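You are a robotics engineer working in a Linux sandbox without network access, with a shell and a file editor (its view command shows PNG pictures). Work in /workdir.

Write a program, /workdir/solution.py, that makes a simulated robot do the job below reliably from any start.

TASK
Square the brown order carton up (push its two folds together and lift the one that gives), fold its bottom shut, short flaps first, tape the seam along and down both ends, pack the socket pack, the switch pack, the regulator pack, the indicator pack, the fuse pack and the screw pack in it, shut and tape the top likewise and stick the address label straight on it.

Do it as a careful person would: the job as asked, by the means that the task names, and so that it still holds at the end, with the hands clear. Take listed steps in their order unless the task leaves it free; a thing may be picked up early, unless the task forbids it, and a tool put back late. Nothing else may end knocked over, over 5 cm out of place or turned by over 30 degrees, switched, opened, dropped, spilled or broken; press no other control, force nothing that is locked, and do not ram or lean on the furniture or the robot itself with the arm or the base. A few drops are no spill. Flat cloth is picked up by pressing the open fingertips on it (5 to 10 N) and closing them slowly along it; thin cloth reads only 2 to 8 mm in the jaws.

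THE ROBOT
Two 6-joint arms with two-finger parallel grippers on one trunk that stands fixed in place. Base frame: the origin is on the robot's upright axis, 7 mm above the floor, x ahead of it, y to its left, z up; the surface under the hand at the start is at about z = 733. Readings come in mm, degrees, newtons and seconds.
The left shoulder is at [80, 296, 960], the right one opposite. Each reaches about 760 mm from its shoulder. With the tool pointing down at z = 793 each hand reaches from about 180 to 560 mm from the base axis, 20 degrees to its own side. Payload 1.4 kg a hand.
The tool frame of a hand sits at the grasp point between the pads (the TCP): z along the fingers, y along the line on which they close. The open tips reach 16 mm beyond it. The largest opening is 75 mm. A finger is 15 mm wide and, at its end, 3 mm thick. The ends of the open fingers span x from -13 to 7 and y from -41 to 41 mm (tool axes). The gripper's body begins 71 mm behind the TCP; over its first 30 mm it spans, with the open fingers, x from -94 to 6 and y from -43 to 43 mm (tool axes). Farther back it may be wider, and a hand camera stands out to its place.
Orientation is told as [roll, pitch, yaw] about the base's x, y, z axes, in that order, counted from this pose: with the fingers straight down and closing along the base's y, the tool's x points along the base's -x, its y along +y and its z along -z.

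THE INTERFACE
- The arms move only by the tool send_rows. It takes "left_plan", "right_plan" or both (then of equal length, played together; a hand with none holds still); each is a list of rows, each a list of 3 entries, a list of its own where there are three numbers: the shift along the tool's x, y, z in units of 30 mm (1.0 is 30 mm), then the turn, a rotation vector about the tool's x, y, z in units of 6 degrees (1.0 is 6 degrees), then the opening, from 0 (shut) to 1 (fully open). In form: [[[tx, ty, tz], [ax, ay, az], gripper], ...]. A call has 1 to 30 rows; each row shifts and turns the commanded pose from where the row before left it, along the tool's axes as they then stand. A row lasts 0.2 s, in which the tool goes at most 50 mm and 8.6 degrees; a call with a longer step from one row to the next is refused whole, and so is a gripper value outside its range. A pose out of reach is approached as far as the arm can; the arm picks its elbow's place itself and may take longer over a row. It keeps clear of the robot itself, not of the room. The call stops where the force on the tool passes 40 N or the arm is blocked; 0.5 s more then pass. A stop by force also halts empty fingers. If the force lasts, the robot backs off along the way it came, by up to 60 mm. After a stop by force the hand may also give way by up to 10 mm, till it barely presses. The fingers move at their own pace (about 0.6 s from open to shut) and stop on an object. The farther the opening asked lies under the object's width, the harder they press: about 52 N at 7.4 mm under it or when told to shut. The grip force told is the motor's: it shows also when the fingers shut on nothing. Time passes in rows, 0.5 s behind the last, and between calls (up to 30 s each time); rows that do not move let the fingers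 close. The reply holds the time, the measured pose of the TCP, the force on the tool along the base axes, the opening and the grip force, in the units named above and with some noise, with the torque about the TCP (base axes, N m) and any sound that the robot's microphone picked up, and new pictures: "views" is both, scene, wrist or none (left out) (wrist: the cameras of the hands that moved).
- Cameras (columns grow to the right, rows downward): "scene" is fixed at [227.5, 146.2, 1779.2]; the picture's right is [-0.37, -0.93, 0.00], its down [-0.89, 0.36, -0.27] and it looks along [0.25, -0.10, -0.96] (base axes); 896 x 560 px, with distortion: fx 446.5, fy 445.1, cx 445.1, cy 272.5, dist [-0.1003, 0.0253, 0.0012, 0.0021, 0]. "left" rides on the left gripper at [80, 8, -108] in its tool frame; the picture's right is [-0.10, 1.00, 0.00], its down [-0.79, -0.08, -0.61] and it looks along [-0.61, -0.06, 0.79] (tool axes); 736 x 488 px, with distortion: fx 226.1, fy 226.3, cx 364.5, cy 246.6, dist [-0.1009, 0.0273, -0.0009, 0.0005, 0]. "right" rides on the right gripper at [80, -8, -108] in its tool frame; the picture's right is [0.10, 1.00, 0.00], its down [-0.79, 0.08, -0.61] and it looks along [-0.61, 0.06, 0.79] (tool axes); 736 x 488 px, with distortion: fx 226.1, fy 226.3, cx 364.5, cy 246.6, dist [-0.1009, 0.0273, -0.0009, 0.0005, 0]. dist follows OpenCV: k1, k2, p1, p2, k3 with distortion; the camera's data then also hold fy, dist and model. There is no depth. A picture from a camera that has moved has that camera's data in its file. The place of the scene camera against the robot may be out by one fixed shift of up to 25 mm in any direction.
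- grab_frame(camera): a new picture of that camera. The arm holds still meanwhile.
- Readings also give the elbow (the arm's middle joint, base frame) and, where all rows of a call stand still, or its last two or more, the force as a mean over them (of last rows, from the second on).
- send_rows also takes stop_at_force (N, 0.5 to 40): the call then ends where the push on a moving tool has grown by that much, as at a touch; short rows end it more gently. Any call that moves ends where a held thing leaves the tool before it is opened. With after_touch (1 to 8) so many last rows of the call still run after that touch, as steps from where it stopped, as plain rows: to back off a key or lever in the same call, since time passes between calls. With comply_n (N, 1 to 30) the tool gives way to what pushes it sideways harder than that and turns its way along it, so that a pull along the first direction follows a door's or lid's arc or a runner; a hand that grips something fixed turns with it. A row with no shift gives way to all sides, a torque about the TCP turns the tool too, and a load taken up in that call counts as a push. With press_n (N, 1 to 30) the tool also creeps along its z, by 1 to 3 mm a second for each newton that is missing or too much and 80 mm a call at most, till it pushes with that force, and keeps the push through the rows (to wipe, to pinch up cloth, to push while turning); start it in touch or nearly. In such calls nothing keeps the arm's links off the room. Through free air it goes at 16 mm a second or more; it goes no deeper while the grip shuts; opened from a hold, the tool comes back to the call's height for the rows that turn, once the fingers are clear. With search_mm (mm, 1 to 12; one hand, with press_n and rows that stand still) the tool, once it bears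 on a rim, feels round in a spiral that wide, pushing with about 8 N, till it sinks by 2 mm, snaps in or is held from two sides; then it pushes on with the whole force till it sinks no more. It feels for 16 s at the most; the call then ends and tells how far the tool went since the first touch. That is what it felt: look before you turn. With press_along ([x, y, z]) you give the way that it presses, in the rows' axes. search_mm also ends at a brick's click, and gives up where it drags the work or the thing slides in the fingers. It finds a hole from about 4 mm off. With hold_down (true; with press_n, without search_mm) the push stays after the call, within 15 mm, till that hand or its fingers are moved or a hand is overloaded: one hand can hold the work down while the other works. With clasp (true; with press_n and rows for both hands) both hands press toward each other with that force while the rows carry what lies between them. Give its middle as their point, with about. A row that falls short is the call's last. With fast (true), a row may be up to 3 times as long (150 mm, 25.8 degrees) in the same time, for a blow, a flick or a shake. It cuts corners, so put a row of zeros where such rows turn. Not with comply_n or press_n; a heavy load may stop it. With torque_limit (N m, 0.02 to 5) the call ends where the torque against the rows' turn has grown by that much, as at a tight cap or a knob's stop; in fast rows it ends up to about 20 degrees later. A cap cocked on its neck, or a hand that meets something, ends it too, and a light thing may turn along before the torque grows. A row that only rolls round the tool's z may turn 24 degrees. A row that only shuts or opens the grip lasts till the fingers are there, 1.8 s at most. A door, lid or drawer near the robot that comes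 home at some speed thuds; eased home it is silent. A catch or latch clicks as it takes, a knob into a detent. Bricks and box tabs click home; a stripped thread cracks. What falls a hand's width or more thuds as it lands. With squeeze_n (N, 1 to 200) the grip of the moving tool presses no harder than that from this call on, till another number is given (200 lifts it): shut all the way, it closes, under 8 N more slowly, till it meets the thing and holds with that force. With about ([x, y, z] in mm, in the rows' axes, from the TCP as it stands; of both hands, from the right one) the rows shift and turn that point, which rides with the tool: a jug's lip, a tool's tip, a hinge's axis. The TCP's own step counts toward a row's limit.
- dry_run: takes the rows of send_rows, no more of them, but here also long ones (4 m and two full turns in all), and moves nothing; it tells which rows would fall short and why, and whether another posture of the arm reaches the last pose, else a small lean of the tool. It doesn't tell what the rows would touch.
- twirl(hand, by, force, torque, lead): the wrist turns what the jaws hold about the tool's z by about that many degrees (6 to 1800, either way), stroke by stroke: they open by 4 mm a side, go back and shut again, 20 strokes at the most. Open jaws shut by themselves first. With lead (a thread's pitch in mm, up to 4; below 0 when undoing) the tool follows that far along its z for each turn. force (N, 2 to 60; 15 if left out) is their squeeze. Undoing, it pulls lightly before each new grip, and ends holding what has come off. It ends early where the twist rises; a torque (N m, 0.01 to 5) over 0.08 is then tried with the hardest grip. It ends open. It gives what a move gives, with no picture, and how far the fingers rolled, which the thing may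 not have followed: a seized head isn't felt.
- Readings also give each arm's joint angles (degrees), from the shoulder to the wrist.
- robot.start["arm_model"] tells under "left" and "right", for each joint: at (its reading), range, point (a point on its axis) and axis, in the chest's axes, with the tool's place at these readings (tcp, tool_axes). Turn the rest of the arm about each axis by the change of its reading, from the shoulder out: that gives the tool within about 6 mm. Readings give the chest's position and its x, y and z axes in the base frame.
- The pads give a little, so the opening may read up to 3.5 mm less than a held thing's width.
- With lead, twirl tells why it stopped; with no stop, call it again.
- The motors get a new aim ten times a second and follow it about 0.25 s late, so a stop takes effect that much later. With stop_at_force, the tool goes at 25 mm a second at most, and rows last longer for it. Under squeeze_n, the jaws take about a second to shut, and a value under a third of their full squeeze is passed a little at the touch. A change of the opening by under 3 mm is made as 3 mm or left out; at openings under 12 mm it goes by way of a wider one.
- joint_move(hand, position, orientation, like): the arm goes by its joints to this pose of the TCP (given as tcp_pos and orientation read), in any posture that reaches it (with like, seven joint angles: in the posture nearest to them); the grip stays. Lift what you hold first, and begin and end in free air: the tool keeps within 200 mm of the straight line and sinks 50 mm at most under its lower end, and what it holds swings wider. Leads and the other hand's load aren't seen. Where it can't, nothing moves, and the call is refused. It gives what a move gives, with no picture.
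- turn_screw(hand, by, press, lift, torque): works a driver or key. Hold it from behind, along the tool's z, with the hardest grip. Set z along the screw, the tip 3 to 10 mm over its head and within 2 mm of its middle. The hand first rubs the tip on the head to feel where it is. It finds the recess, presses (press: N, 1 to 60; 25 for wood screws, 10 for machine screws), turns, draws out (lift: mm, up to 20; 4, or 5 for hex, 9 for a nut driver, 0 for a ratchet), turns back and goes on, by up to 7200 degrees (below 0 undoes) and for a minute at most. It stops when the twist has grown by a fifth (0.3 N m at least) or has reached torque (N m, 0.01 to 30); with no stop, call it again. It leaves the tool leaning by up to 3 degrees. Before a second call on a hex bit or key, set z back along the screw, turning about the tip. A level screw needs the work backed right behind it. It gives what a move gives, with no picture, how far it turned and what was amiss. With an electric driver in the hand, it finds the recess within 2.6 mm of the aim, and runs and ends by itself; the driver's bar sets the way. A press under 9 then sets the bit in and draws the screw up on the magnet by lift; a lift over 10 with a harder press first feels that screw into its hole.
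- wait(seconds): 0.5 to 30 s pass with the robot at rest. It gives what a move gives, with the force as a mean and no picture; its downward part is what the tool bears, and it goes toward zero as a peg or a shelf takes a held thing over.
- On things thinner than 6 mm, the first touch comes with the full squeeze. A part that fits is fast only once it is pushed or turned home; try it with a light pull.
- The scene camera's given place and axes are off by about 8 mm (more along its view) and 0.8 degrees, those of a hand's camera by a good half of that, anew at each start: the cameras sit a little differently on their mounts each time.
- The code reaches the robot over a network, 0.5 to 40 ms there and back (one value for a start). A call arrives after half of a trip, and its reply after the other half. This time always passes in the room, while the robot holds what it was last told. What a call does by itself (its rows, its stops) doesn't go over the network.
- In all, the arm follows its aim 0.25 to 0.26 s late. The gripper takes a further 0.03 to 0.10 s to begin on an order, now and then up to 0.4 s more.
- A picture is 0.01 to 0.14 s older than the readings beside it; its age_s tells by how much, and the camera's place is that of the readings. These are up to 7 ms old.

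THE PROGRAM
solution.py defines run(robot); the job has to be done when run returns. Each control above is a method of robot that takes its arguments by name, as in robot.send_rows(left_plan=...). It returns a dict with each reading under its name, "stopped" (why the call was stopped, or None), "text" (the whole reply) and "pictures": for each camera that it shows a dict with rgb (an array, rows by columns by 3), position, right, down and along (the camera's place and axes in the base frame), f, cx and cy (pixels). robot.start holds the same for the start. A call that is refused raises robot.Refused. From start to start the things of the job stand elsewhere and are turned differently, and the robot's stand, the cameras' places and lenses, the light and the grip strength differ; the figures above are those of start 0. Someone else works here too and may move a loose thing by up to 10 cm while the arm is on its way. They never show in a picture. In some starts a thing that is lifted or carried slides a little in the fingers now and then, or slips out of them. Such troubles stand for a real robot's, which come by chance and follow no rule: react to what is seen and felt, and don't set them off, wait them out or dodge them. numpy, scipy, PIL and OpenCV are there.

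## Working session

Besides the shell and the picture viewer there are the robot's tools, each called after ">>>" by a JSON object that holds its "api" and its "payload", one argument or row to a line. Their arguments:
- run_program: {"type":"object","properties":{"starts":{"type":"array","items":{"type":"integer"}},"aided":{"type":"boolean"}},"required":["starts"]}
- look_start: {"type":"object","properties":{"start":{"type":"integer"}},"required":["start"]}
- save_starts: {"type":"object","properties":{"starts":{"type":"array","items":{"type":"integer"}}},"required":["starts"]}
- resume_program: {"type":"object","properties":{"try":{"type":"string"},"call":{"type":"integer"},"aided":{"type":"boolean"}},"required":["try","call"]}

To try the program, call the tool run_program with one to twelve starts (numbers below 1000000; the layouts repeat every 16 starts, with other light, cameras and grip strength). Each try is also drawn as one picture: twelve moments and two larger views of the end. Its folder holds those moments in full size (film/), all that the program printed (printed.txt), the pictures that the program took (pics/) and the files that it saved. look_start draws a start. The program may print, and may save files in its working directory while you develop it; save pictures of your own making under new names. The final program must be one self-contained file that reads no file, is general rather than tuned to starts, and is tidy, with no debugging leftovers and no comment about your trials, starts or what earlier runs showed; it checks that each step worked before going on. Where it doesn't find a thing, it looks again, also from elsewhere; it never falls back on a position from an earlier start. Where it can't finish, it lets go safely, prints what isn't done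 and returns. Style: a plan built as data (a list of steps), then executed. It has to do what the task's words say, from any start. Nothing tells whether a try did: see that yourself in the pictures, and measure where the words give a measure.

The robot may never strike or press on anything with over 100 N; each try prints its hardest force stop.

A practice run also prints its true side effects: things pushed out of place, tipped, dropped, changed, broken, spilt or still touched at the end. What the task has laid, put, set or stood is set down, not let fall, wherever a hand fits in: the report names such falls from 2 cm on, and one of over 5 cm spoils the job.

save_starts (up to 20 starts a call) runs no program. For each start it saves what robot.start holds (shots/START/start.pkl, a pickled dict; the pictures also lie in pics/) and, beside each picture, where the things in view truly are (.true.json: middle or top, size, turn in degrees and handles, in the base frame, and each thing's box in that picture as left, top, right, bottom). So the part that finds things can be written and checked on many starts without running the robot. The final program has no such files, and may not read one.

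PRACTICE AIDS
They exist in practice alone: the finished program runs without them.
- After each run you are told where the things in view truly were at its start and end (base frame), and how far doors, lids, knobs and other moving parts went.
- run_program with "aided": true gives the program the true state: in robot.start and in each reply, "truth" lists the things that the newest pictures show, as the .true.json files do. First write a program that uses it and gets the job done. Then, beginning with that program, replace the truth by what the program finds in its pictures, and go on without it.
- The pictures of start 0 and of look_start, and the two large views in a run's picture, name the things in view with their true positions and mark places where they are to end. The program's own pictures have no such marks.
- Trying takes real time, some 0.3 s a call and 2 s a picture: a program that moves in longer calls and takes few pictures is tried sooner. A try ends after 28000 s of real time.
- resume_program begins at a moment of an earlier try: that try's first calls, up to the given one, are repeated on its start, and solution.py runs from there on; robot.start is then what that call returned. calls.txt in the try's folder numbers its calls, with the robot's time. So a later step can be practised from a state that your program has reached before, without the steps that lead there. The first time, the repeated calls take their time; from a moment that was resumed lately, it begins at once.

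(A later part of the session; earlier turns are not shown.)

```bash
cd /workdir && wc -l src/*.py my/*.py && cat src/a_kin.py src/b_arm.py
```

```text
   196 src/a_kin.py
   242 src/b_arm.py
   302 src/c_see.py
   249 src/d_world.py
   148 src/e_job.py
   274 src/f_things.py
   332 src/g_carton.py
   131 src/h_plan.py
     6 my/a1.py
    11 my/a2.py
     1 my/cal0.py
    37 my/cam.py
    83 my/dev.py
     7 my/ed.py
    99 my/kin.py
    18 my/lay.py
    15 my/mk.py
    51 my/mock.py
    15 my/mont.py
    41 my/off.py
     6 my/t4.py
  2264 total
import itertools
import math
from functools import lru_cache, partial

import cv2
import numpy as np

HANDS = ("left", "right")
SIDE = {"left": 1.0, "right": -1.0}
EX, EY, EZ = np.eye(3)
NOTHING = np.zeros(3)
DOWN = np.diag([-1.0, 1.0, -1.0])


# ---------------------------------------------------------------- geometry

def vec(*values):
    return np.array(values, float)


def norm(v):
    return math.sqrt(v @ v)


def unit(v):
    return v / max(norm(v), 1e-9)


def cross(a, b):
    return vec(a[1] * b[2] - a[2] * b[1], a[2] * b[0] - a[0] * b[2], a[0] * b[1] - a[1] * b[0])


def cs(degrees):
    return math.cos(math.radians(degrees)), math.sin(math.radians(degrees))


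def heading(degrees):
    return vec(*cs(degrees), 0)


def bearing(v):
    return math.degrees(math.atan2(v[1], v[0]))


def wrap(degrees, period=360):
    return (degrees + period / 2) % period - period / 2


def from_rotvec(v):
    return cv2.Rodrigues(np.radians(v))[0]


def rotvec(R):
    return np.degrees(cv2.Rodrigues(R)[0].ravel())


def rot(axis, degrees):
    return from_rotvec(unit(axis) * degrees)


def angle(R, S):
    return norm(rotvec(R @ S.T))


def from_rpy(rpy):
    return rot(EZ, rpy[2]) @ rot(EY, rpy[1]) @ rot(EX, rpy[0]) @ DOWN


def tool(z, x):
    """Tool axes with the fingers along z and the camera on the side of x."""
    z = unit(z)
    y = unit(cross(z, x))
    return np.array([cross(y, z), y, z]).T


def aim(azimuth, pitch, roll=0):
    """Tool axes with the fingers pitched below a compass direction, camera underneath."""
    e, (c, s) = heading(azimuth), cs(pitch)
    return tool(e * c - EZ * s, -e * s - EZ * c) @ rot(EZ, roll)


def rectangle(x0, x1, y0, y1):
    return np.array([(x0, y0), (x1, y0), (x1, y1), (x0, y1)], float)


def disc(x, y, radius, sides=20):
    return np.array([vec(x, y) + radius * vec(*cs(360 * i / sides)) for i in range(sides)])


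def prism(outline, low, high):
    """Corners of a convex prism: the lower ring, then the upper."""
    return np.array([[(*corner, z) for corner in outline] for z in (low, high)], float)


def block(x0, x1, y0, y1, z0=0, z1=1):
    return prism(rectangle(x0, x1, y0, y1), z0, z1)


def faces(solid):
    """Outward normals and offsets of a prism's sides, bottom and top."""
    low, high = solid
    sides = np.cross(np.roll(low, -1, 0) - low, high - low)
    end = cross(low[1] - low[0], low[2] - low[1])
    normals, points = np.vstack([sides, end, end]), np.vstack([low, low[0], high[0]])
    outward = np.sign(((points - solid.mean((0, 1))) * normals).sum(1))
    normals = normals * (outward / np.linalg.norm(normals, axis=1))[:, None]
    return normals, (normals * points).sum(1)


def pierced(planes, origin, rays):
    """Which rays from the origin meet a convex solid."""
    normals, offsets = planes
    rate = rays @ normals.T
    reach = (offsets - normals @ origin) / np.where(abs(rate) < 1e-9, 1e-9, rate)
    return np.where(rate < -1e-9, reach, 0).max(-1) < np.where(rate > -1e-9, reach, np.inf).min(-1)


def solve(residuals, x, spread, noise, rounds=3, centre=None):
    """Robust Gauss-Newton fit, each parameter tied to its centre with the given spread."""
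    x = np.array(x, float)
    centre = x.copy() if centre is None else centre
    for _ in range(rounds):
        r = residuals(x) / noise
        J = np.array([residuals(x + step) / noise - r for step in np.diag(spread) * 1e-3]) * 1e3
        weighted = J / (1 + r * r)
        x -= spread * np.linalg.solve(weighted @ J.T + np.eye(len(x)), weighted @ r + (x - centre) / spread)
    return x, residuals(x)


# ---------------------------------------------------------------- the arm's build

Q_LOW = vec(-148, -88, 22, -88, 4, -118)
Q_MAX = vec(173, 118, 175, 88, 178, 118)
UPPER, FORE, FORE_BEND, WRIST, HAND, CRANK = 264.0, 252.24, 13.76, 74.0, 166.3, 44.0
TIP = vec(0, 0, 15)
PAD = vec(5, 0, 15)
CAMERA = vec(80, 0, -108)


def shoulder(hand):
    return vec(60, 300 * SIDE[hand], 960)


def chain(hand, q):
    """The tool's place and axes, and a point on each joint's axis with that axis."""
    s = SIDE[hand]
    out, across = heading(-s * q[0]), heading(90 - s * q[0])
    upper, fore, link = (out * cs(t)[1] + EZ * cs(t)[0] for t in (q[1], q[1] + q[2] - FORE_BEND, q[1] + q[2] + q[3]))
    root = shoulder(hand) + 20 * out
    elbow = root + UPPER * upper
    cuff = elbow + FORE * fore
    wrist = cuff + WRIST * link
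    z, hinge = link * cs(q[4])[1] - s * across * cs(q[4])[0], cross(across, link)
    x = hinge * cs(q[5])[0] - s * cross(z, hinge) * cs(q[5])[1]
    return (wrist + HAND * z + CRANK * x, np.array([x, cross(z, x), z]).T,
            np.array([shoulder(hand), root, elbow, cuff, wrist, wrist]),
            np.array([-s * EZ, across, across, across, -s * hinge, -s * z]))


def fk(hand, q):
    return chain(hand, q)[:2]


def ik(hand, p, R):
    """Joint angles for a tool pose; beyond reach the elbow angle goes on falling."""
    s, x, z = SIDE[hand], R[:, 0], R[:, 2]
    wrist = p - HAND * z - CRANK * x - shoulder(hand)
    azimuth = bearing(wrist)
    out, across = heading(azimuth), heading(azimuth + 90)
    tilt = bearing((z[2], z @ out))
    c, n = cs(tilt)
    hinge = out * c - EZ * n
    u, v = wrist @ out - 20 - WRIST * n, wrist[2] - WRIST * c
    length = math.hypot(u, v)
    bend = math.degrees(math.acos(max(-1, min(1, (length ** 2 - UPPER ** 2 - FORE ** 2) / (2 * UPPER * FORE)))))
    lift = bearing((v, u)) - bearing((UPPER + FORE * cs(bend)[0], FORE * cs(bend)[1]))
    return vec(-s * azimuth, lift, bend + FORE_BEND - max(0, length - UPPER - FORE),
               wrap(tilt - lift - bend - FORE_BEND),
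               90 + s * math.degrees(math.asin(max(-1, min(1, z @ across)))),
               -s * bearing((x @ hinge, x @ cross(z, hinge))))


def gravity(hand, q):
    """The torque (N m) that the arm's own weight puts on each joint."""
    _, R, (_, root, elbow, cuff, wrist, _), axes = chain(hand, q)
    weight, moment, torque = 1.1, 62.5 * R[:, 2], np.zeros(6)
    for joint, mass, span in ((4, 0, NOTHING), (3, .47, wrist - cuff), (2, .98, cuff - elbow), (1, 1.47, elbow - root)):
        moment = moment + (weight + mass / 2) * span
        weight += mass
        torque[joint] = 9.81e-3 * cross(EZ, moment) @ axes[joint]
    return torque


def joint_torques(hand, q, force, at):
    p, R, points, axes = chain(hand, q)
    return (np.cross(p + R @ at - points, force) * axes).sum(1) / 1000


# ---------------------------------------------------------------- soft-arm control

STIFFNESS = np.radians([80, 80, 80, 10, 10, 10])    # N m a degree
FRICTION = vec(.28, .62, .56, .5, .45, .4)          # degrees of lag that move a joint
FLEX = vec(.04, .04, .04, .1, .1, .1)               # share of the lag that no encoder sees
# Joint offsets, sag of joints 2 to 5, shift and tilt of the arm's foot, shift and turn of its camera.
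TRIM = np.concatenate([np.zeros(6), (.04, .05, .6, .9), np.zeros(11)])
TRIM_SPREAD = vec(1, 2, 2, 5, 2, 2, .1, .1, .3, .3, 8, 8, 8, 1, 1, 5, 5, 5, .4, .4, .4)
# Balls (x, y, z, radius in the tool's axes) that fill a finger, and the gripper's body with its camera.
FINGER = np.array([(0, 1, 11, 4), (-8, 4, -10, 9), (-8, 14, -50, 14), (-42, 14, -45, 14), (-78, 14, -62, 14)])
PALM = np.array([(x, y, -84, 19) for x in (-12, -44, -76) for y in (-25, 25)]
                + [(-44, 0, -125, 30), (82, 0, -112, 16), (40, 0, -108, 8)])
TIP_BALLS, WRIST_BALL = 4, 2 * len(FINGER) + len(PALM)
ARM_BALLS = WRIST_BALL + 11


class Trouble(Exception):
    """A step did not do what it was meant to."""


class Stopped(Trouble):
    """The robot ended a move by itself."""


def balls(hand, q, width=0):
    """Balls that fill the fingers, the gripper's body, the wrist, the forearm and the upper arm."""
    p, R, (_, root, elbow, cuff, wrist, _), axes = chain(hand, q)
    finger = FINGER + (0, width / 2, 0, 0)
    local = np.vstack([np.hstack([finger, finger * (1, -1, 1, 1)]).reshape(-1, 4), PALM])
    arm = [(*wrist, 31), (*(wrist + 62 * SIDE[hand] * axes[4]), 34), (*cuff, 42)]
    arm += [(*(cuff + (elbow - cuff) * t), 38) for t in (.25, .5, .75)]
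    arm += [(*(elbow + (root - elbow) * t), 55) for t in (0, .2, .4, .6, .8)]
    return np.vstack([np.column_stack([p + local[:, :3] @ R.T, local[:, 3]]), arm])


def apart(a, b):
    """The least gap between two sets of balls."""
    return (np.linalg.norm(a[:, None, :3] - b[:, :3], axis=-1) - a[:, 3:] - b[:, 3]).min()


class Scene:
    """Convex solids that the arms have to keep clear of."""

    def __init__(self, solids):
        normals, offsets = zip(*map(faces, solids))
        self.normals, self.offsets = np.vstack(normals), np.concatenate(offsets)
        self.firsts = np.cumsum([0, *map(len, offsets)])[:-1]

    def room(self, spheres):
        beyond = np.maximum.reduceat(spheres[:, :3] @ self.normals.T - self.offsets, self.firsts, 1)
        return (beyond - spheres[:, 3:]).min()


class Way:
    """A goal for a hand: its point `at` lies on `point` and pushes there with `force`."""

    def __init__(self, point, R, at=NOTHING, grip=None, force=NOTHING):
        self.point, self.R, self.at, self.grip, self.force = point, R, at, grip, force
        self.p = point - R @ at

    def but(self, shift=NOTHING, **changes):
        return Way(**{**dict(point=self.point + shift, R=self.R, at=self.at, grip=self.grip, force=self.force),
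                      **changes})

    def on(self, origin, axes):
        """The same goal, taken as given in a thing's own axes, for that thing at this pose."""
        return Way(origin + axes @ self.point, axes @ self.R, self.at, self.grip, axes @ self.force)

    def toward(self, other, t):
        start = self.p + self.R @ other.at
        return Way(start + (other.point - start) * t, from_rotvec(rotvec(other.R @ self.R.T) * t) @ self.R,
                   other.at, other.grip, self.force + (other.force - self.force) * t)


def listed(route):
    return route if isinstance(route, list) else [route]


class Arm:
    """Turns readings into true places, and true goals and pushes into commands."""

    def __init__(self, hand, reply):
        self.hand, self.trim, self.lead = hand, TRIM.copy(), np.zeros(6)
        self.load, self.cargo = (0, NOTHING), np.zeros((0, 4))
        self.read(reply, True)
        self.grip = min(75, self.width)

    def read(self, reply, halted=False):
        self.reading = reply[self.hand + "_tcp_pos"], reply[self.hand + "_orientation"]
        self.told = vec(*self.reading[0]), from_rpy(self.reading[1])
        self.width = reply[self.hand + "_grip_width"]
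        if halted:
            self.sent = self.told
        q = ik(self.hand, *self.told)
        self.lag = ik(self.hand, *self.sent) - q
        self.q = q - FLEX * self.lag
        if halted:
            self.rest()

    def rest(self):
        self.goal, self.q_goal = self.posture(self.q), self.q

    def place(self, q):
        trim, foot = self.trim, shoulder(self.hand)
        p, R = fk(self.hand, q + trim[:6] + vec(0, *trim[6:10], 0) * gravity(self.hand, q))
        lean = from_rotvec(vec(*trim[13:15], 0))
        return foot + trim[10:13] + lean @ (p - foot), lean @ R

    def joints(self, way):
        trim, foot = self.trim, shoulder(self.hand)
        lean = from_rotvec(vec(*trim[13:15], 0))
        q = ik(self.hand, foot + lean.T @ (way.p - foot - trim[10:13]), lean.T @ way.R) - trim[:6]
        return q - vec(0, *trim[6:10], 0) * gravity(self.hand, q)

    def posture(self, q, grip=None):
        return Way(*self.place(np.array(q, float)), grip=grip)

    def point(self, at=None):
        p, R = self.place(self.q)
        return p + R @ (self.goal.at if at is None else at)

    def balls(self, way):
        own = balls(self.hand, ik(self.hand, way.p, way.R), self.width if way.grip is None else way.grip)
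        return np.vstack([own, np.column_stack([way.p + self.cargo[:, :3] @ way.R.T, self.cargo[:, 3]])])

    def slack(self, way):
        """How far the joints stay from their limits."""
        q = self.joints(way)
        q = np.array([q, q + self.strain(q, way)])
        return min(((q - Q_LOW) * (1, 1, .5, 1, 1, 1)).min(), (Q_MAX - q).min())

    def strain(self, q, way):
        """How far the command has to lie beyond the goal to give its push and carry the load."""
        weight, middle = self.load
        torque = joint_torques(self.hand, q, way.force, way.at) + joint_torques(self.hand, q, EZ * weight, middle)
        return torque / STIFFNESS * (1 + FLEX)

    def aims(self, ways):
        aims = [ik(self.hand, *self.sent)]
        worst = (0,)  #DEV
        for way in ways:
            q = self.joints(way)
            self.lead = np.clip(self.lead + 3 * (q - self.q_goal), -FRICTION, FRICTION)
            self.q_goal, self.goal = q, way
            wanted = q + self.strain(q, way) + self.lead
            aims.append(np.clip(wanted, Q_LOW, Q_MAX))
            worst = max(worst, (abs(aims[-1] - wanted).max(), tuple(wanted.round()), tuple(way.point.round())))  #DEV
        if worst[0] > .5: print('  !limit', self.hand, *map(np.array, worst[1:]))  #DEV
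        return aims

    def stride(self, qa, qb):
        """The length of a step, as a share of the longest row."""
        (p, R), (r, S) = fk(self.hand, qa), fk(self.hand, qb)
        return max(norm(p - r) / 46, angle(R, S) / 8)

    def row(self, q, grip):
        (p0, R0), (p, R) = self.sent, fk(self.hand, q)
        self.sent = p, R
        self.grip = self.grip if grip is None else grip
        return [(R0.T @ (p - p0) / 30).tolist(), (rotvec(R0.T @ R) / 6).tolist(), float(np.clip(self.grip / 75, 0, 1))]

    def steps(self, a, b, speed, turn):
        strain = self.strain(self.joints(b), b) - self.strain(self.joints(a), a)
        far = max(norm(b.p - a.p), norm(b.point - a.p - a.R @ b.at))
        pushing = abs(strain / vec(1, 1, 1, 3, 3, 3)).max()
        return max(1, math.ceil(max(far / speed, angle(a.R, b.R) / turn) + pushing))

    def swing(self, route, speed, turn):
        path = []
        for a, b in zip([self.goal] + route, route):
            qa, qb = self.joints(a), self.joints(b)
            ways = [self.posture(q) for q in np.linspace(qa, qb, 13)]
            pace = max(max(norm(u.p - v.p) / speed, angle(u.R, v.R) / turn) for u, v in zip(ways, ways[1:]))
            path += [self.posture(q, b.grip) for q in np.linspace(qa, qb, math.ceil(12 * pace) + 1)[1:-1]] + [b]
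        return [way.but(grip=None) if i < 2 and (way.grip or 0) > self.grip else way
                for i, way in enumerate(path[:-1])] + path[-1:]


class Rig:
    """Both arms together. Speeds are in millimetres and degrees a row."""

    def __init__(self, robot):
        self.robot, self.heard = robot, ""
        self.arm = {hand: Arm(hand, robot.start) for hand in HANDS}
        self.left, self.right = self.arm.values()

    def play(self, paths, **options):
        count = max(map(len, paths.values()))
        paths = {hand: (path + path[-1:] * count)[:count] for hand, path in paths.items()}
        aims = {hand: self.arm[hand].aims(path) for hand, path in paths.items()}
        beats = []
        for i in range(count):
            stride = max(self.arm[hand].stride(q[i], q[i + 1]) for hand, q in aims.items())
            parts = 1 if stride < 1 else math.ceil(1.3 * stride)
            beats += [(i, (k + 1) / parts) for k in range(parts)]
        for first in range(0, len(beats), 30):
            reply = self.robot.send_rows(**options, **{
                hand + "_plan": [self.arm[hand].row(q[i] + (q[i + 1] - q[i]) * t, paths[hand][i].grip)
                                 for i, t in beats[first:first + 30]] for hand, q in aims.items()})
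            self.take(reply)
        return reply

    def take(self, reply):
        self.heard += reply["text"]
        stopped = reply["stopped"] or ("out of reach" in reply["text"] and "a pose was out of reach")
        for arm in self.arm.values():
            arm.read(reply, bool(stopped))
        if stopped:
            raise Stopped(stopped)

    def move(self, speed=30, turn=6, **routes):
        """Straight legs through each hand's ways; the hands keep in step."""
        routes = {hand: [self.arm[hand].goal] + listed(route) for hand, route in routes.items()}
        paths = {hand: [] for hand in routes}
        for i in range(1, max(map(len, routes.values()))):
            legs = {hand: (route + route[-1:] * i)[i - 1:i + 1] for hand, route in routes.items()}
            count = max(self.arm[hand].steps(a, b, speed, turn) for hand, (a, b) in legs.items())
            for hand, (a, b) in legs.items():
                paths[hand] += [a.toward(b, (k + 1) / count) for k in range(count)]
        self.play(paths)

    def swing(self, speed=38, turn=6.8, **routes):
        """By the joints, for long ways through free air."""
        self.play({hand: self.arm[hand].swing(listed(route), speed, turn) for hand, route in routes.items()})

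    def jaws(self, hand, grip, rows=4, **options):
        self.play({hand: [self.arm[hand].goal.but(grip=grip)] * rows}, **options)

    def pictures(self, hands):
        return self.play({hand: [self.arm[hand].goal] for hand in hands}, views="wrist")["pictures"]

    def wait(self, seconds):
        self.take(self.robot.wait(seconds=seconds))

    def anchor(self, hand):
        """Rows are steps from the last command; this makes that command known again."""
        arm = self.arm[hand]
        reply = self.robot.joint_move(hand=hand, position=arm.reading[0], orientation=arm.reading[1])
        arm.sent = arm.told
        self.take(reply)
```

```bash
cd /workdir && cat src/c_see.py
```

```text
# ---------------------------------------------------------------- seeing

def colours(shift=0.0, card=.4):
    """Lowest and highest hue, saturation and brightness (the table's is 1), for the packs' shift of hue
    and the carton's saturation."""
    return {"brown": ((20, .55 * card, .22), (46, card + .25, 9)),
            "green": ((90, .28, .25), (150, 1, 9)),
            "yellow": ((39 + shift / 2, 1.1 * card, .3), (64, 1, 9)),
            "orange": ((11 + shift, 1.22 * card, .3), (32 + shift, 1, 9)),
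            "red": ((-24, .38, .2), (11 + shift, 1, 9)),
            "navy": ((185, .11, .1), (245, .7, 1)),
            "scarlet": ((-22, .3, .15), (15, 1, 9)),
            "amber": ((17, card + .1, .15), (42, 1, 9))}


def lookup(image, pixels):
    pixels = pixels.astype(np.float32)
    return cv2.remap(image, pixels[..., 0], pixels[..., 1], cv2.INTER_LINEAR) / np.float32(255)


def hue_image(rgb):
    hsv = cv2.cvtColor(rgb.astype(np.float32), cv2.COLOR_RGB2HSV)
    hsv[..., 0] = (hsv[..., 0] + 40) % 360 - 40
    return hsv


def own_hand(width):
    """Solids, in the tool's axes, that cover the gripper as its own camera sees it."""
    parts = [block(-98, 10, -56, 56, -110, -62), block(-80, -6, -40, 40, -260, -110)]
    for side in (1, -1):
        inner = width / 2 - 2
        parts.append(np.array([block(-90, 10, inner, inner + 46, -70, 0)[0],
                               block(-9, 10, inner, inner + 9, 0, 19)[1]]) * (1, side, 1))
    return parts


class View:
    """A hand camera's picture, free of distortion, whose place follows the arm's trim."""

    def __init__(self, picture, arm, other):
        self.arm, self.q = arm, arm.q
        p, R = arm.told
        self.seat = (R.T @ (picture["position"] - p),
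                     R.T @ np.array([picture[axis] for axis in ("right", "down", "along")]).T)
        self.focus, self.middle = vec(picture["f"], picture.get("fy", picture["f"])), vec(picture["cx"], picture["cy"])
        lens = np.vstack([np.column_stack([np.diag(self.focus), self.middle]), EZ])
        raw = cv2.undistort(picture["rgb"], lens, vec(*picture.get("dist", np.zeros(5))))
        self.rgb = cv2.GaussianBlur(raw, (0, 0), .6)
        self.free = self.unblocked(raw.any(-1), other)

    def pose(self):
        p, R = self.arm.place(self.q)
        return p + R @ (self.seat[0] + self.arm.trim[15:18]), R @ from_rotvec(self.arm.trim[18:]) @ self.seat[1]

    def rays(self, pixels):
        """Unit rays in the camera's axes."""
        rays = np.concatenate([(pixels - self.middle) / self.focus, np.ones((*pixels.shape[:-1], 1))], -1)
        return rays / np.linalg.norm(rays, axis=-1, keepdims=True)

    def project(self, points):
        eye, axes = self.pose()
        local = (points - eye) @ axes
        return local[..., :2] / np.maximum(local[..., 2:], .1) * self.focus + self.middle

    def unblocked(self, filled, other):
        """The part of the picture that neither hand nor arm hides."""
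        height, width = filled.shape
        rays = self.rays(np.stack(np.meshgrid(np.arange(1.5, width, 4), np.arange(1.5, height, 4)), -1))
        hidden = np.zeros(rays.shape[:2], bool)
        for solid in own_hand(self.arm.width):
            hidden |= pierced(faces(solid), self.seat[0] + self.arm.trim[15:18], rays @ self.seat[1].T)
        eye, axes = self.pose()
        own, others = (arm.balls(arm.posture(arm.q))[:ARM_BALLS] for arm in (self.arm, other))
        for *centre, radius in (*others, *own[WRIST_BALL:]):
            local = (centre - eye) @ axes
            hidden |= rays @ local > math.sqrt(max(0, local @ local - (radius + 10) ** 2))
        shown = cv2.resize((~hidden).astype(np.uint8), (width, height)) & filled
        return 255 * cv2.erode(shown, np.ones((5, 5)))

    def tint(self):
        """The colour cast, from the many grey pixels."""
        pixels = self.rgb[::4, ::4].reshape(-1, 3)
        logs = np.log(pixels[(pixels.max(1) < 245) & (pixels.min(1) > 25)])
        return np.exp(np.median(logs - logs.mean(1, keepdims=True), 0))

    def balance(self, grey, limits):
        self.grey = grey
        hsv = hue_image(self.rgb / 255 / grey)
        self.mask = {colour: cv2.inRange(hsv, *span) & self.free for colour, span in limits.items()}
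        self.mask["white"] = (np.clip(160 * (hsv[..., 2] * (1 - hsv[..., 1]) - .3), 0, 255)).astype(np.uint8) & self.free


class Thing:
    """Something made of coloured prisms. On the table, x is its place, its turn and whatever else shapes it;
    in a hand, x is how far it has slid and turned between the jaws."""

    def __init__(self, name, world, build, x=NOTHING, weight=(0, NOTHING), bulk=()):
        self.name, self.world, self.build, self.x = name, world, build, np.array(x, float)
        self.weight, self.bulk = weight, np.array(bulk, float)
        self.holder, self.grasp, self.source, self.halo = None, None, None, 0.0

    def seat(self, x=None):
        """The tool's pose in the thing's own axes."""
        x = self.x if x is None else x
        return Way(self.grasp.p + self.grasp.R @ (x[0], 0, x[1]), self.grasp.R @ rot(EY, x[2]))

    def pose(self, x=None):
        if self.holder is None:
            return self.world.pose(self.x if x is None else x)
        (p, R), seat = self.holder.place(self.holder.q), self.seat(x)
        return p - R @ seat.R.T @ seat.p, R @ seat.R.T

    def parts(self, x=None):
        x = self.x if x is None else x
        origin, axes = self.pose(x)
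        return [(colour, origin + solid @ axes.T) for colour, solid in self.build(*x[3:])]

    def corners(self, x=None):
        return np.vstack([solid.reshape(-1, 3) for _, solid in self.parts(x)])


def outline(solid, eye):
    """The pairs of corners that bound a prism as seen from the eye, each pair in the same sense."""
    normals, offsets = faces(solid)
    front, n = normals @ eye > offsets, solid.shape[1]
    rays = solid.reshape(-1, 3) - eye
    return [(a, b) if cross(rays[a], rays[b]) @ rays.mean(0) < 0 else (b, a) for i in range(n)
            for a, b, other in ((i, (i + 1) % n, n), (n + i, n + (i + 1) % n, n + 1), (i, n + i, (i - 1) % n))
            if front[i] != front[other]]


def edges(view, thing, things, radius):
    """Where the thing's outline truly runs: the two corners of each edge and a ray that touches it.
    Also gives the number of outline points that were in sight."""
    eye, found, first, tried = view.pose()[0], [np.zeros((0, 5))], 0, 0
    parts = thing.parts()
    hiding = [faces(solid) for other in things if other is not thing for _, solid in other.parts()]
    for colour, solid in parts:
        corners, start = solid.reshape(-1, 3), first
        first += len(corners)
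        spots = [(i, j, t) for i, j in outline(solid, eye) for length in [norm(corners[i] - corners[j])] if length > 8
                 for t in np.linspace(0, 1, int(length / (5 + length / 30)) + 2)[1:-1]]
        if not colour or not spots:
            continue
        i, j, t = map(np.array, zip(*spots))
        along = corners[j] - corners[i]
        points = corners[i] + t[:, None] * along
        outward = np.cross(along, points - eye)
        outward *= (np.sign(((points - corners.mean(0)) * outward).sum(1)) / np.linalg.norm(outward, axis=1))[:, None]
        pixels = view.project(points)
        keep = lookup(view.free, pixels[None])[0] > .5
        if not keep.any():
            continue
        for planes in hiding + [faces(other) for shade, other in parts if shade and other is not solid]:
            keep &= ~pierced(planes, eye, points + 2 * outward - eye)
        tried += keep.sum()
        normals = (view.project(points + along * 1e-3) - pixels)[:, ::-1] * (1, -1)
        normals *= (np.sign(((view.project(points + outward) - pixels) * normals).sum(1))
                    / (np.linalg.norm(normals, axis=1) + 1e-12))[:, None]
        good, true = crossings(view, colour, pixels, normals, radius)
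        found.append(np.column_stack([start + i, start + j, view.rays(true)])[keep & good])
    found = np.vstack(found)
    return (found[:, 0].astype(int), found[:, 1].astype(int), found[:, 2:]), tried


def crossings(view, colour, pixels, normals, radius):
    """Along each normal: whether the colour gives way to something grey, and exactly where."""
    steps = np.arange(-radius - 4, radius + 4.1, .5)
    lines = pixels[:, None] + steps[:, None] * normals[:, None]
    total = np.cumsum(lookup(view.mask[colour], lines), 1)
    drop = (2 * total[:, 8:-8] - total[:, 2:-14] - total[:, 14:-2]) / 6 * (1 - .004 * abs(steps[8:-8]))
    near = np.take_along_axis(lines, (drop.argmax(1)[:, None] + np.arange(1, 16))[..., None], 1)
    shades = lookup(view.rgb, near) / view.grey
    inside, outside = shades[:, :3].mean(1), shades[:, -3:].mean(1) + 1e-6
    good = (drop.max(1) > (.08 if colour == "white" else .7)) & (lookup(view.free, near).min(1) > .5)
    telling = inside - outside
    telling -= .95 * outside * ((telling * outside).sum(1) / (outside ** 2).sum(1))[:, None]
    share = np.einsum("nkc,nc->nk", shades[:, 2:-2] - outside[:, None], telling)
    share = np.clip(share / (((inside - outside) * telling).sum(1)[:, None] + 1e-9), 0, 1)
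    return good & (outside.min(1) > .68 * outside.max(1)), near[:, 2] + normals * (share.sum(1)[:, None] / 2 - .25)


def misses(pose, corners, match):
    """How far, in pixels, the matched rays pass outside their edges."""
    (eye, axes), (i, j, rays) = pose, match
    normals = np.cross(corners[i] - eye, corners[j] - eye)
    return 226 * (normals * (rays @ axes.T)).sum(1) / np.linalg.norm(normals, axis=1)


def refine(thing, views, things, radii=(8, 4, 3)):
    """Fits the thing to its outlines; gives the share of the outline that agrees."""
    start, spread = thing.x.copy(), vec(15, 15, 10, 5, 5, 5, 5, 5)[:len(thing.x)]
    for radius in radii:
        found = [(view.pose(), *edges(view, thing, things, radius)) for view in views]

        def residuals(x):
            corners = thing.corners(x)
            return np.concatenate([misses(pose, corners, match) for pose, match, _ in found]) - thing.halo

        thing.x, r = solve(residuals, thing.x, spread, max(.8, radius / 5), centre=start)
    return float(np.exp(-r * r / 3).sum() / (15 + sum(tried for *_, tried in found)))


def cover(thing, views, colour, steps):
    """Shifts, turns and folds a large thing until it covers the most of its colour and the least else."""
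    worth = [cv2.resize(2 * view.mask[colour].astype(np.float32) - view.free, None, fx=.25, fy=.25,
                        interpolation=cv2.INTER_AREA) / 255 for view in views]
    start = thing.x.copy()

    def score(x):
        solids, total = np.array([solid.reshape(-1, 3) for _, solid in thing.parts(x)]), 0
        for view, chart in zip(views, worth):
            shadow = np.zeros(chart.shape, np.uint8)
            for pixels in np.clip(4 * view.project(solids) - 6, -1e4, 1e4).astype(np.int32):
                cv2.fillConvexPoly(shadow, cv2.convexHull(pixels), 1, shift=4)
            total += chart[shadow > 0].sum()
        return total - 15 * (abs(x - start) / steps).sum()

    best = score(start)
    for scale in (1, 1, 1, 1, 1, .5, .5, .5, .25, .25, .12):
        for step in scale * np.vstack([np.diag(steps), -np.diag(steps)]):
            value = score(thing.x + step)
            if value > best:
                best, thing.x = value, thing.x + step
    return best


CELL = 4
GRID = np.stack(np.meshgrid(np.arange(40, 960, CELL), np.arange(-760, 800, CELL), 0, indexing="ij"), -1)[:, :, 0]


def paint(chart, points, value, origin=GRID[0, 0]):
    """Fills the hull of some points on a chart of the table."""
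    cells = (points.reshape(-1, 3) - origin)[:, 1::-1] / CELL
    cv2.fillConvexPoly(chart, cv2.convexHull((16 * cells).astype(np.int32)), value, shift=4)


def gaps(shapes):
    """A function that tells how far points lie from the nearest of these shapes, seen from above."""
    chart = np.ones(GRID.shape[:2], np.uint8)
    for shape in shapes:
        paint(chart, shape, 0)
    chart = CELL * cv2.distanceTransform(chart, cv2.DIST_L2, 5)

    def gap(points):
        cells = np.clip(np.rint((points - GRID[0, 0])[..., :2] / CELL).astype(int), 0, np.array(chart.shape) - 1)
        return chart[cells[..., 0], cells[..., 1]]

    return gap


def overhead(views, colour, z):
    """For each cell of a level plane, the share of the views that show the colour there."""
    seen, count, points = 0, .02, (GRID + z * EZ).astype(np.float32)
    for view in views:
        pixels, sight = view.project(points), view.pose()[0] - points
        weight = np.maximum(sight[..., 2], 0) ** 2 / np.einsum("ijk,ijk->ij", sight, sight)
        seen, count = seen + weight * lookup(view.mask[colour], pixels), count + weight * lookup(view.free, pixels)
    return (seen / count).astype(np.float32)


def search(thing, views, layers, yaws, allowed, count=3):
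    """The places and turns at which the thing best matches the views, seen at a height for each colour."""
    charts = {colour: overhead(views, colour, z) for colour, z in layers.items()}
    charts = {colour: np.maximum(chart, np.percentile(chart, 70)) for colour, chart in charts.items()}
    parts, scores = thing.build(*thing.x[3:]), []
    half = int(max(np.linalg.norm(solid[..., :2], axis=-1).max() for _, solid in parts) / CELL) + 5
    for yaw in yaws:
        score = 0
        for colour, chart in charts.items():
            inside, whole = np.zeros((2, 2 * half + 1, 2 * half + 1), np.uint8)
            for shade, solid in parts:
                for image, value in ((whole, 1), (inside, int(shade == colour))):
                    paint(image, solid @ rot(EZ, yaw).T, value, -half * CELL)
            around = cv2.dilate(whole, cv2.getStructuringElement(cv2.MORPH_ELLIPSE, (7, 7))) - inside
            score = score + cv2.filter2D(chart, -1, inside / inside.sum() - around / around.sum())
        scores.append(score * allowed)
    best, turn, places = np.max(scores, 0), np.argmax(scores, 0), []
    for _ in range(count):
        cell = np.unravel_index(best.argmax(), best.shape)
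        places.append((float(best[cell]), vec(*GRID[cell][:2], yaws[turn[cell]])))
        best[np.linalg.norm(GRID - GRID[cell], axis=-1) < 30] = 0
    return [place for score, place in places if score >= .6 * places[0][0]]


def landmark(views, colour):
    """A small patch of one colour that many views agree on: its place, and each view's ray to it."""
    blobs = []
    for view in views:
        count, labels, stats, middles = cv2.connectedComponentsWithStats(view.mask[colour])
        cut = np.unique(labels[cv2.erode(view.free, np.ones((5, 5)), borderValue=0) < 1])
        eye, axes = view.pose()
        for k in range(1, count):
            ray = view.rays(middles[k])
            far = (eye[2] - 760) / max(-(axes @ ray)[2], .02)
            if k not in cut and stats[k, 4] > 40 and 25 < far * math.sqrt(stats[k, 4] * ray[2] ** 3) / 226 < 130:
                blobs.append((view, ray, eye, axes @ ray, eye + far * axes @ ray))
    options = [(point, [(view, ray) for view, ray, eye, way, _ in blobs if unit(point - eye) @ way > cs(10)[0]])
               for *_, point in blobs]
    return max(options, key=lambda option: len({id(view) for view, _ in option[1]}), default=(NOTHING, []))
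```

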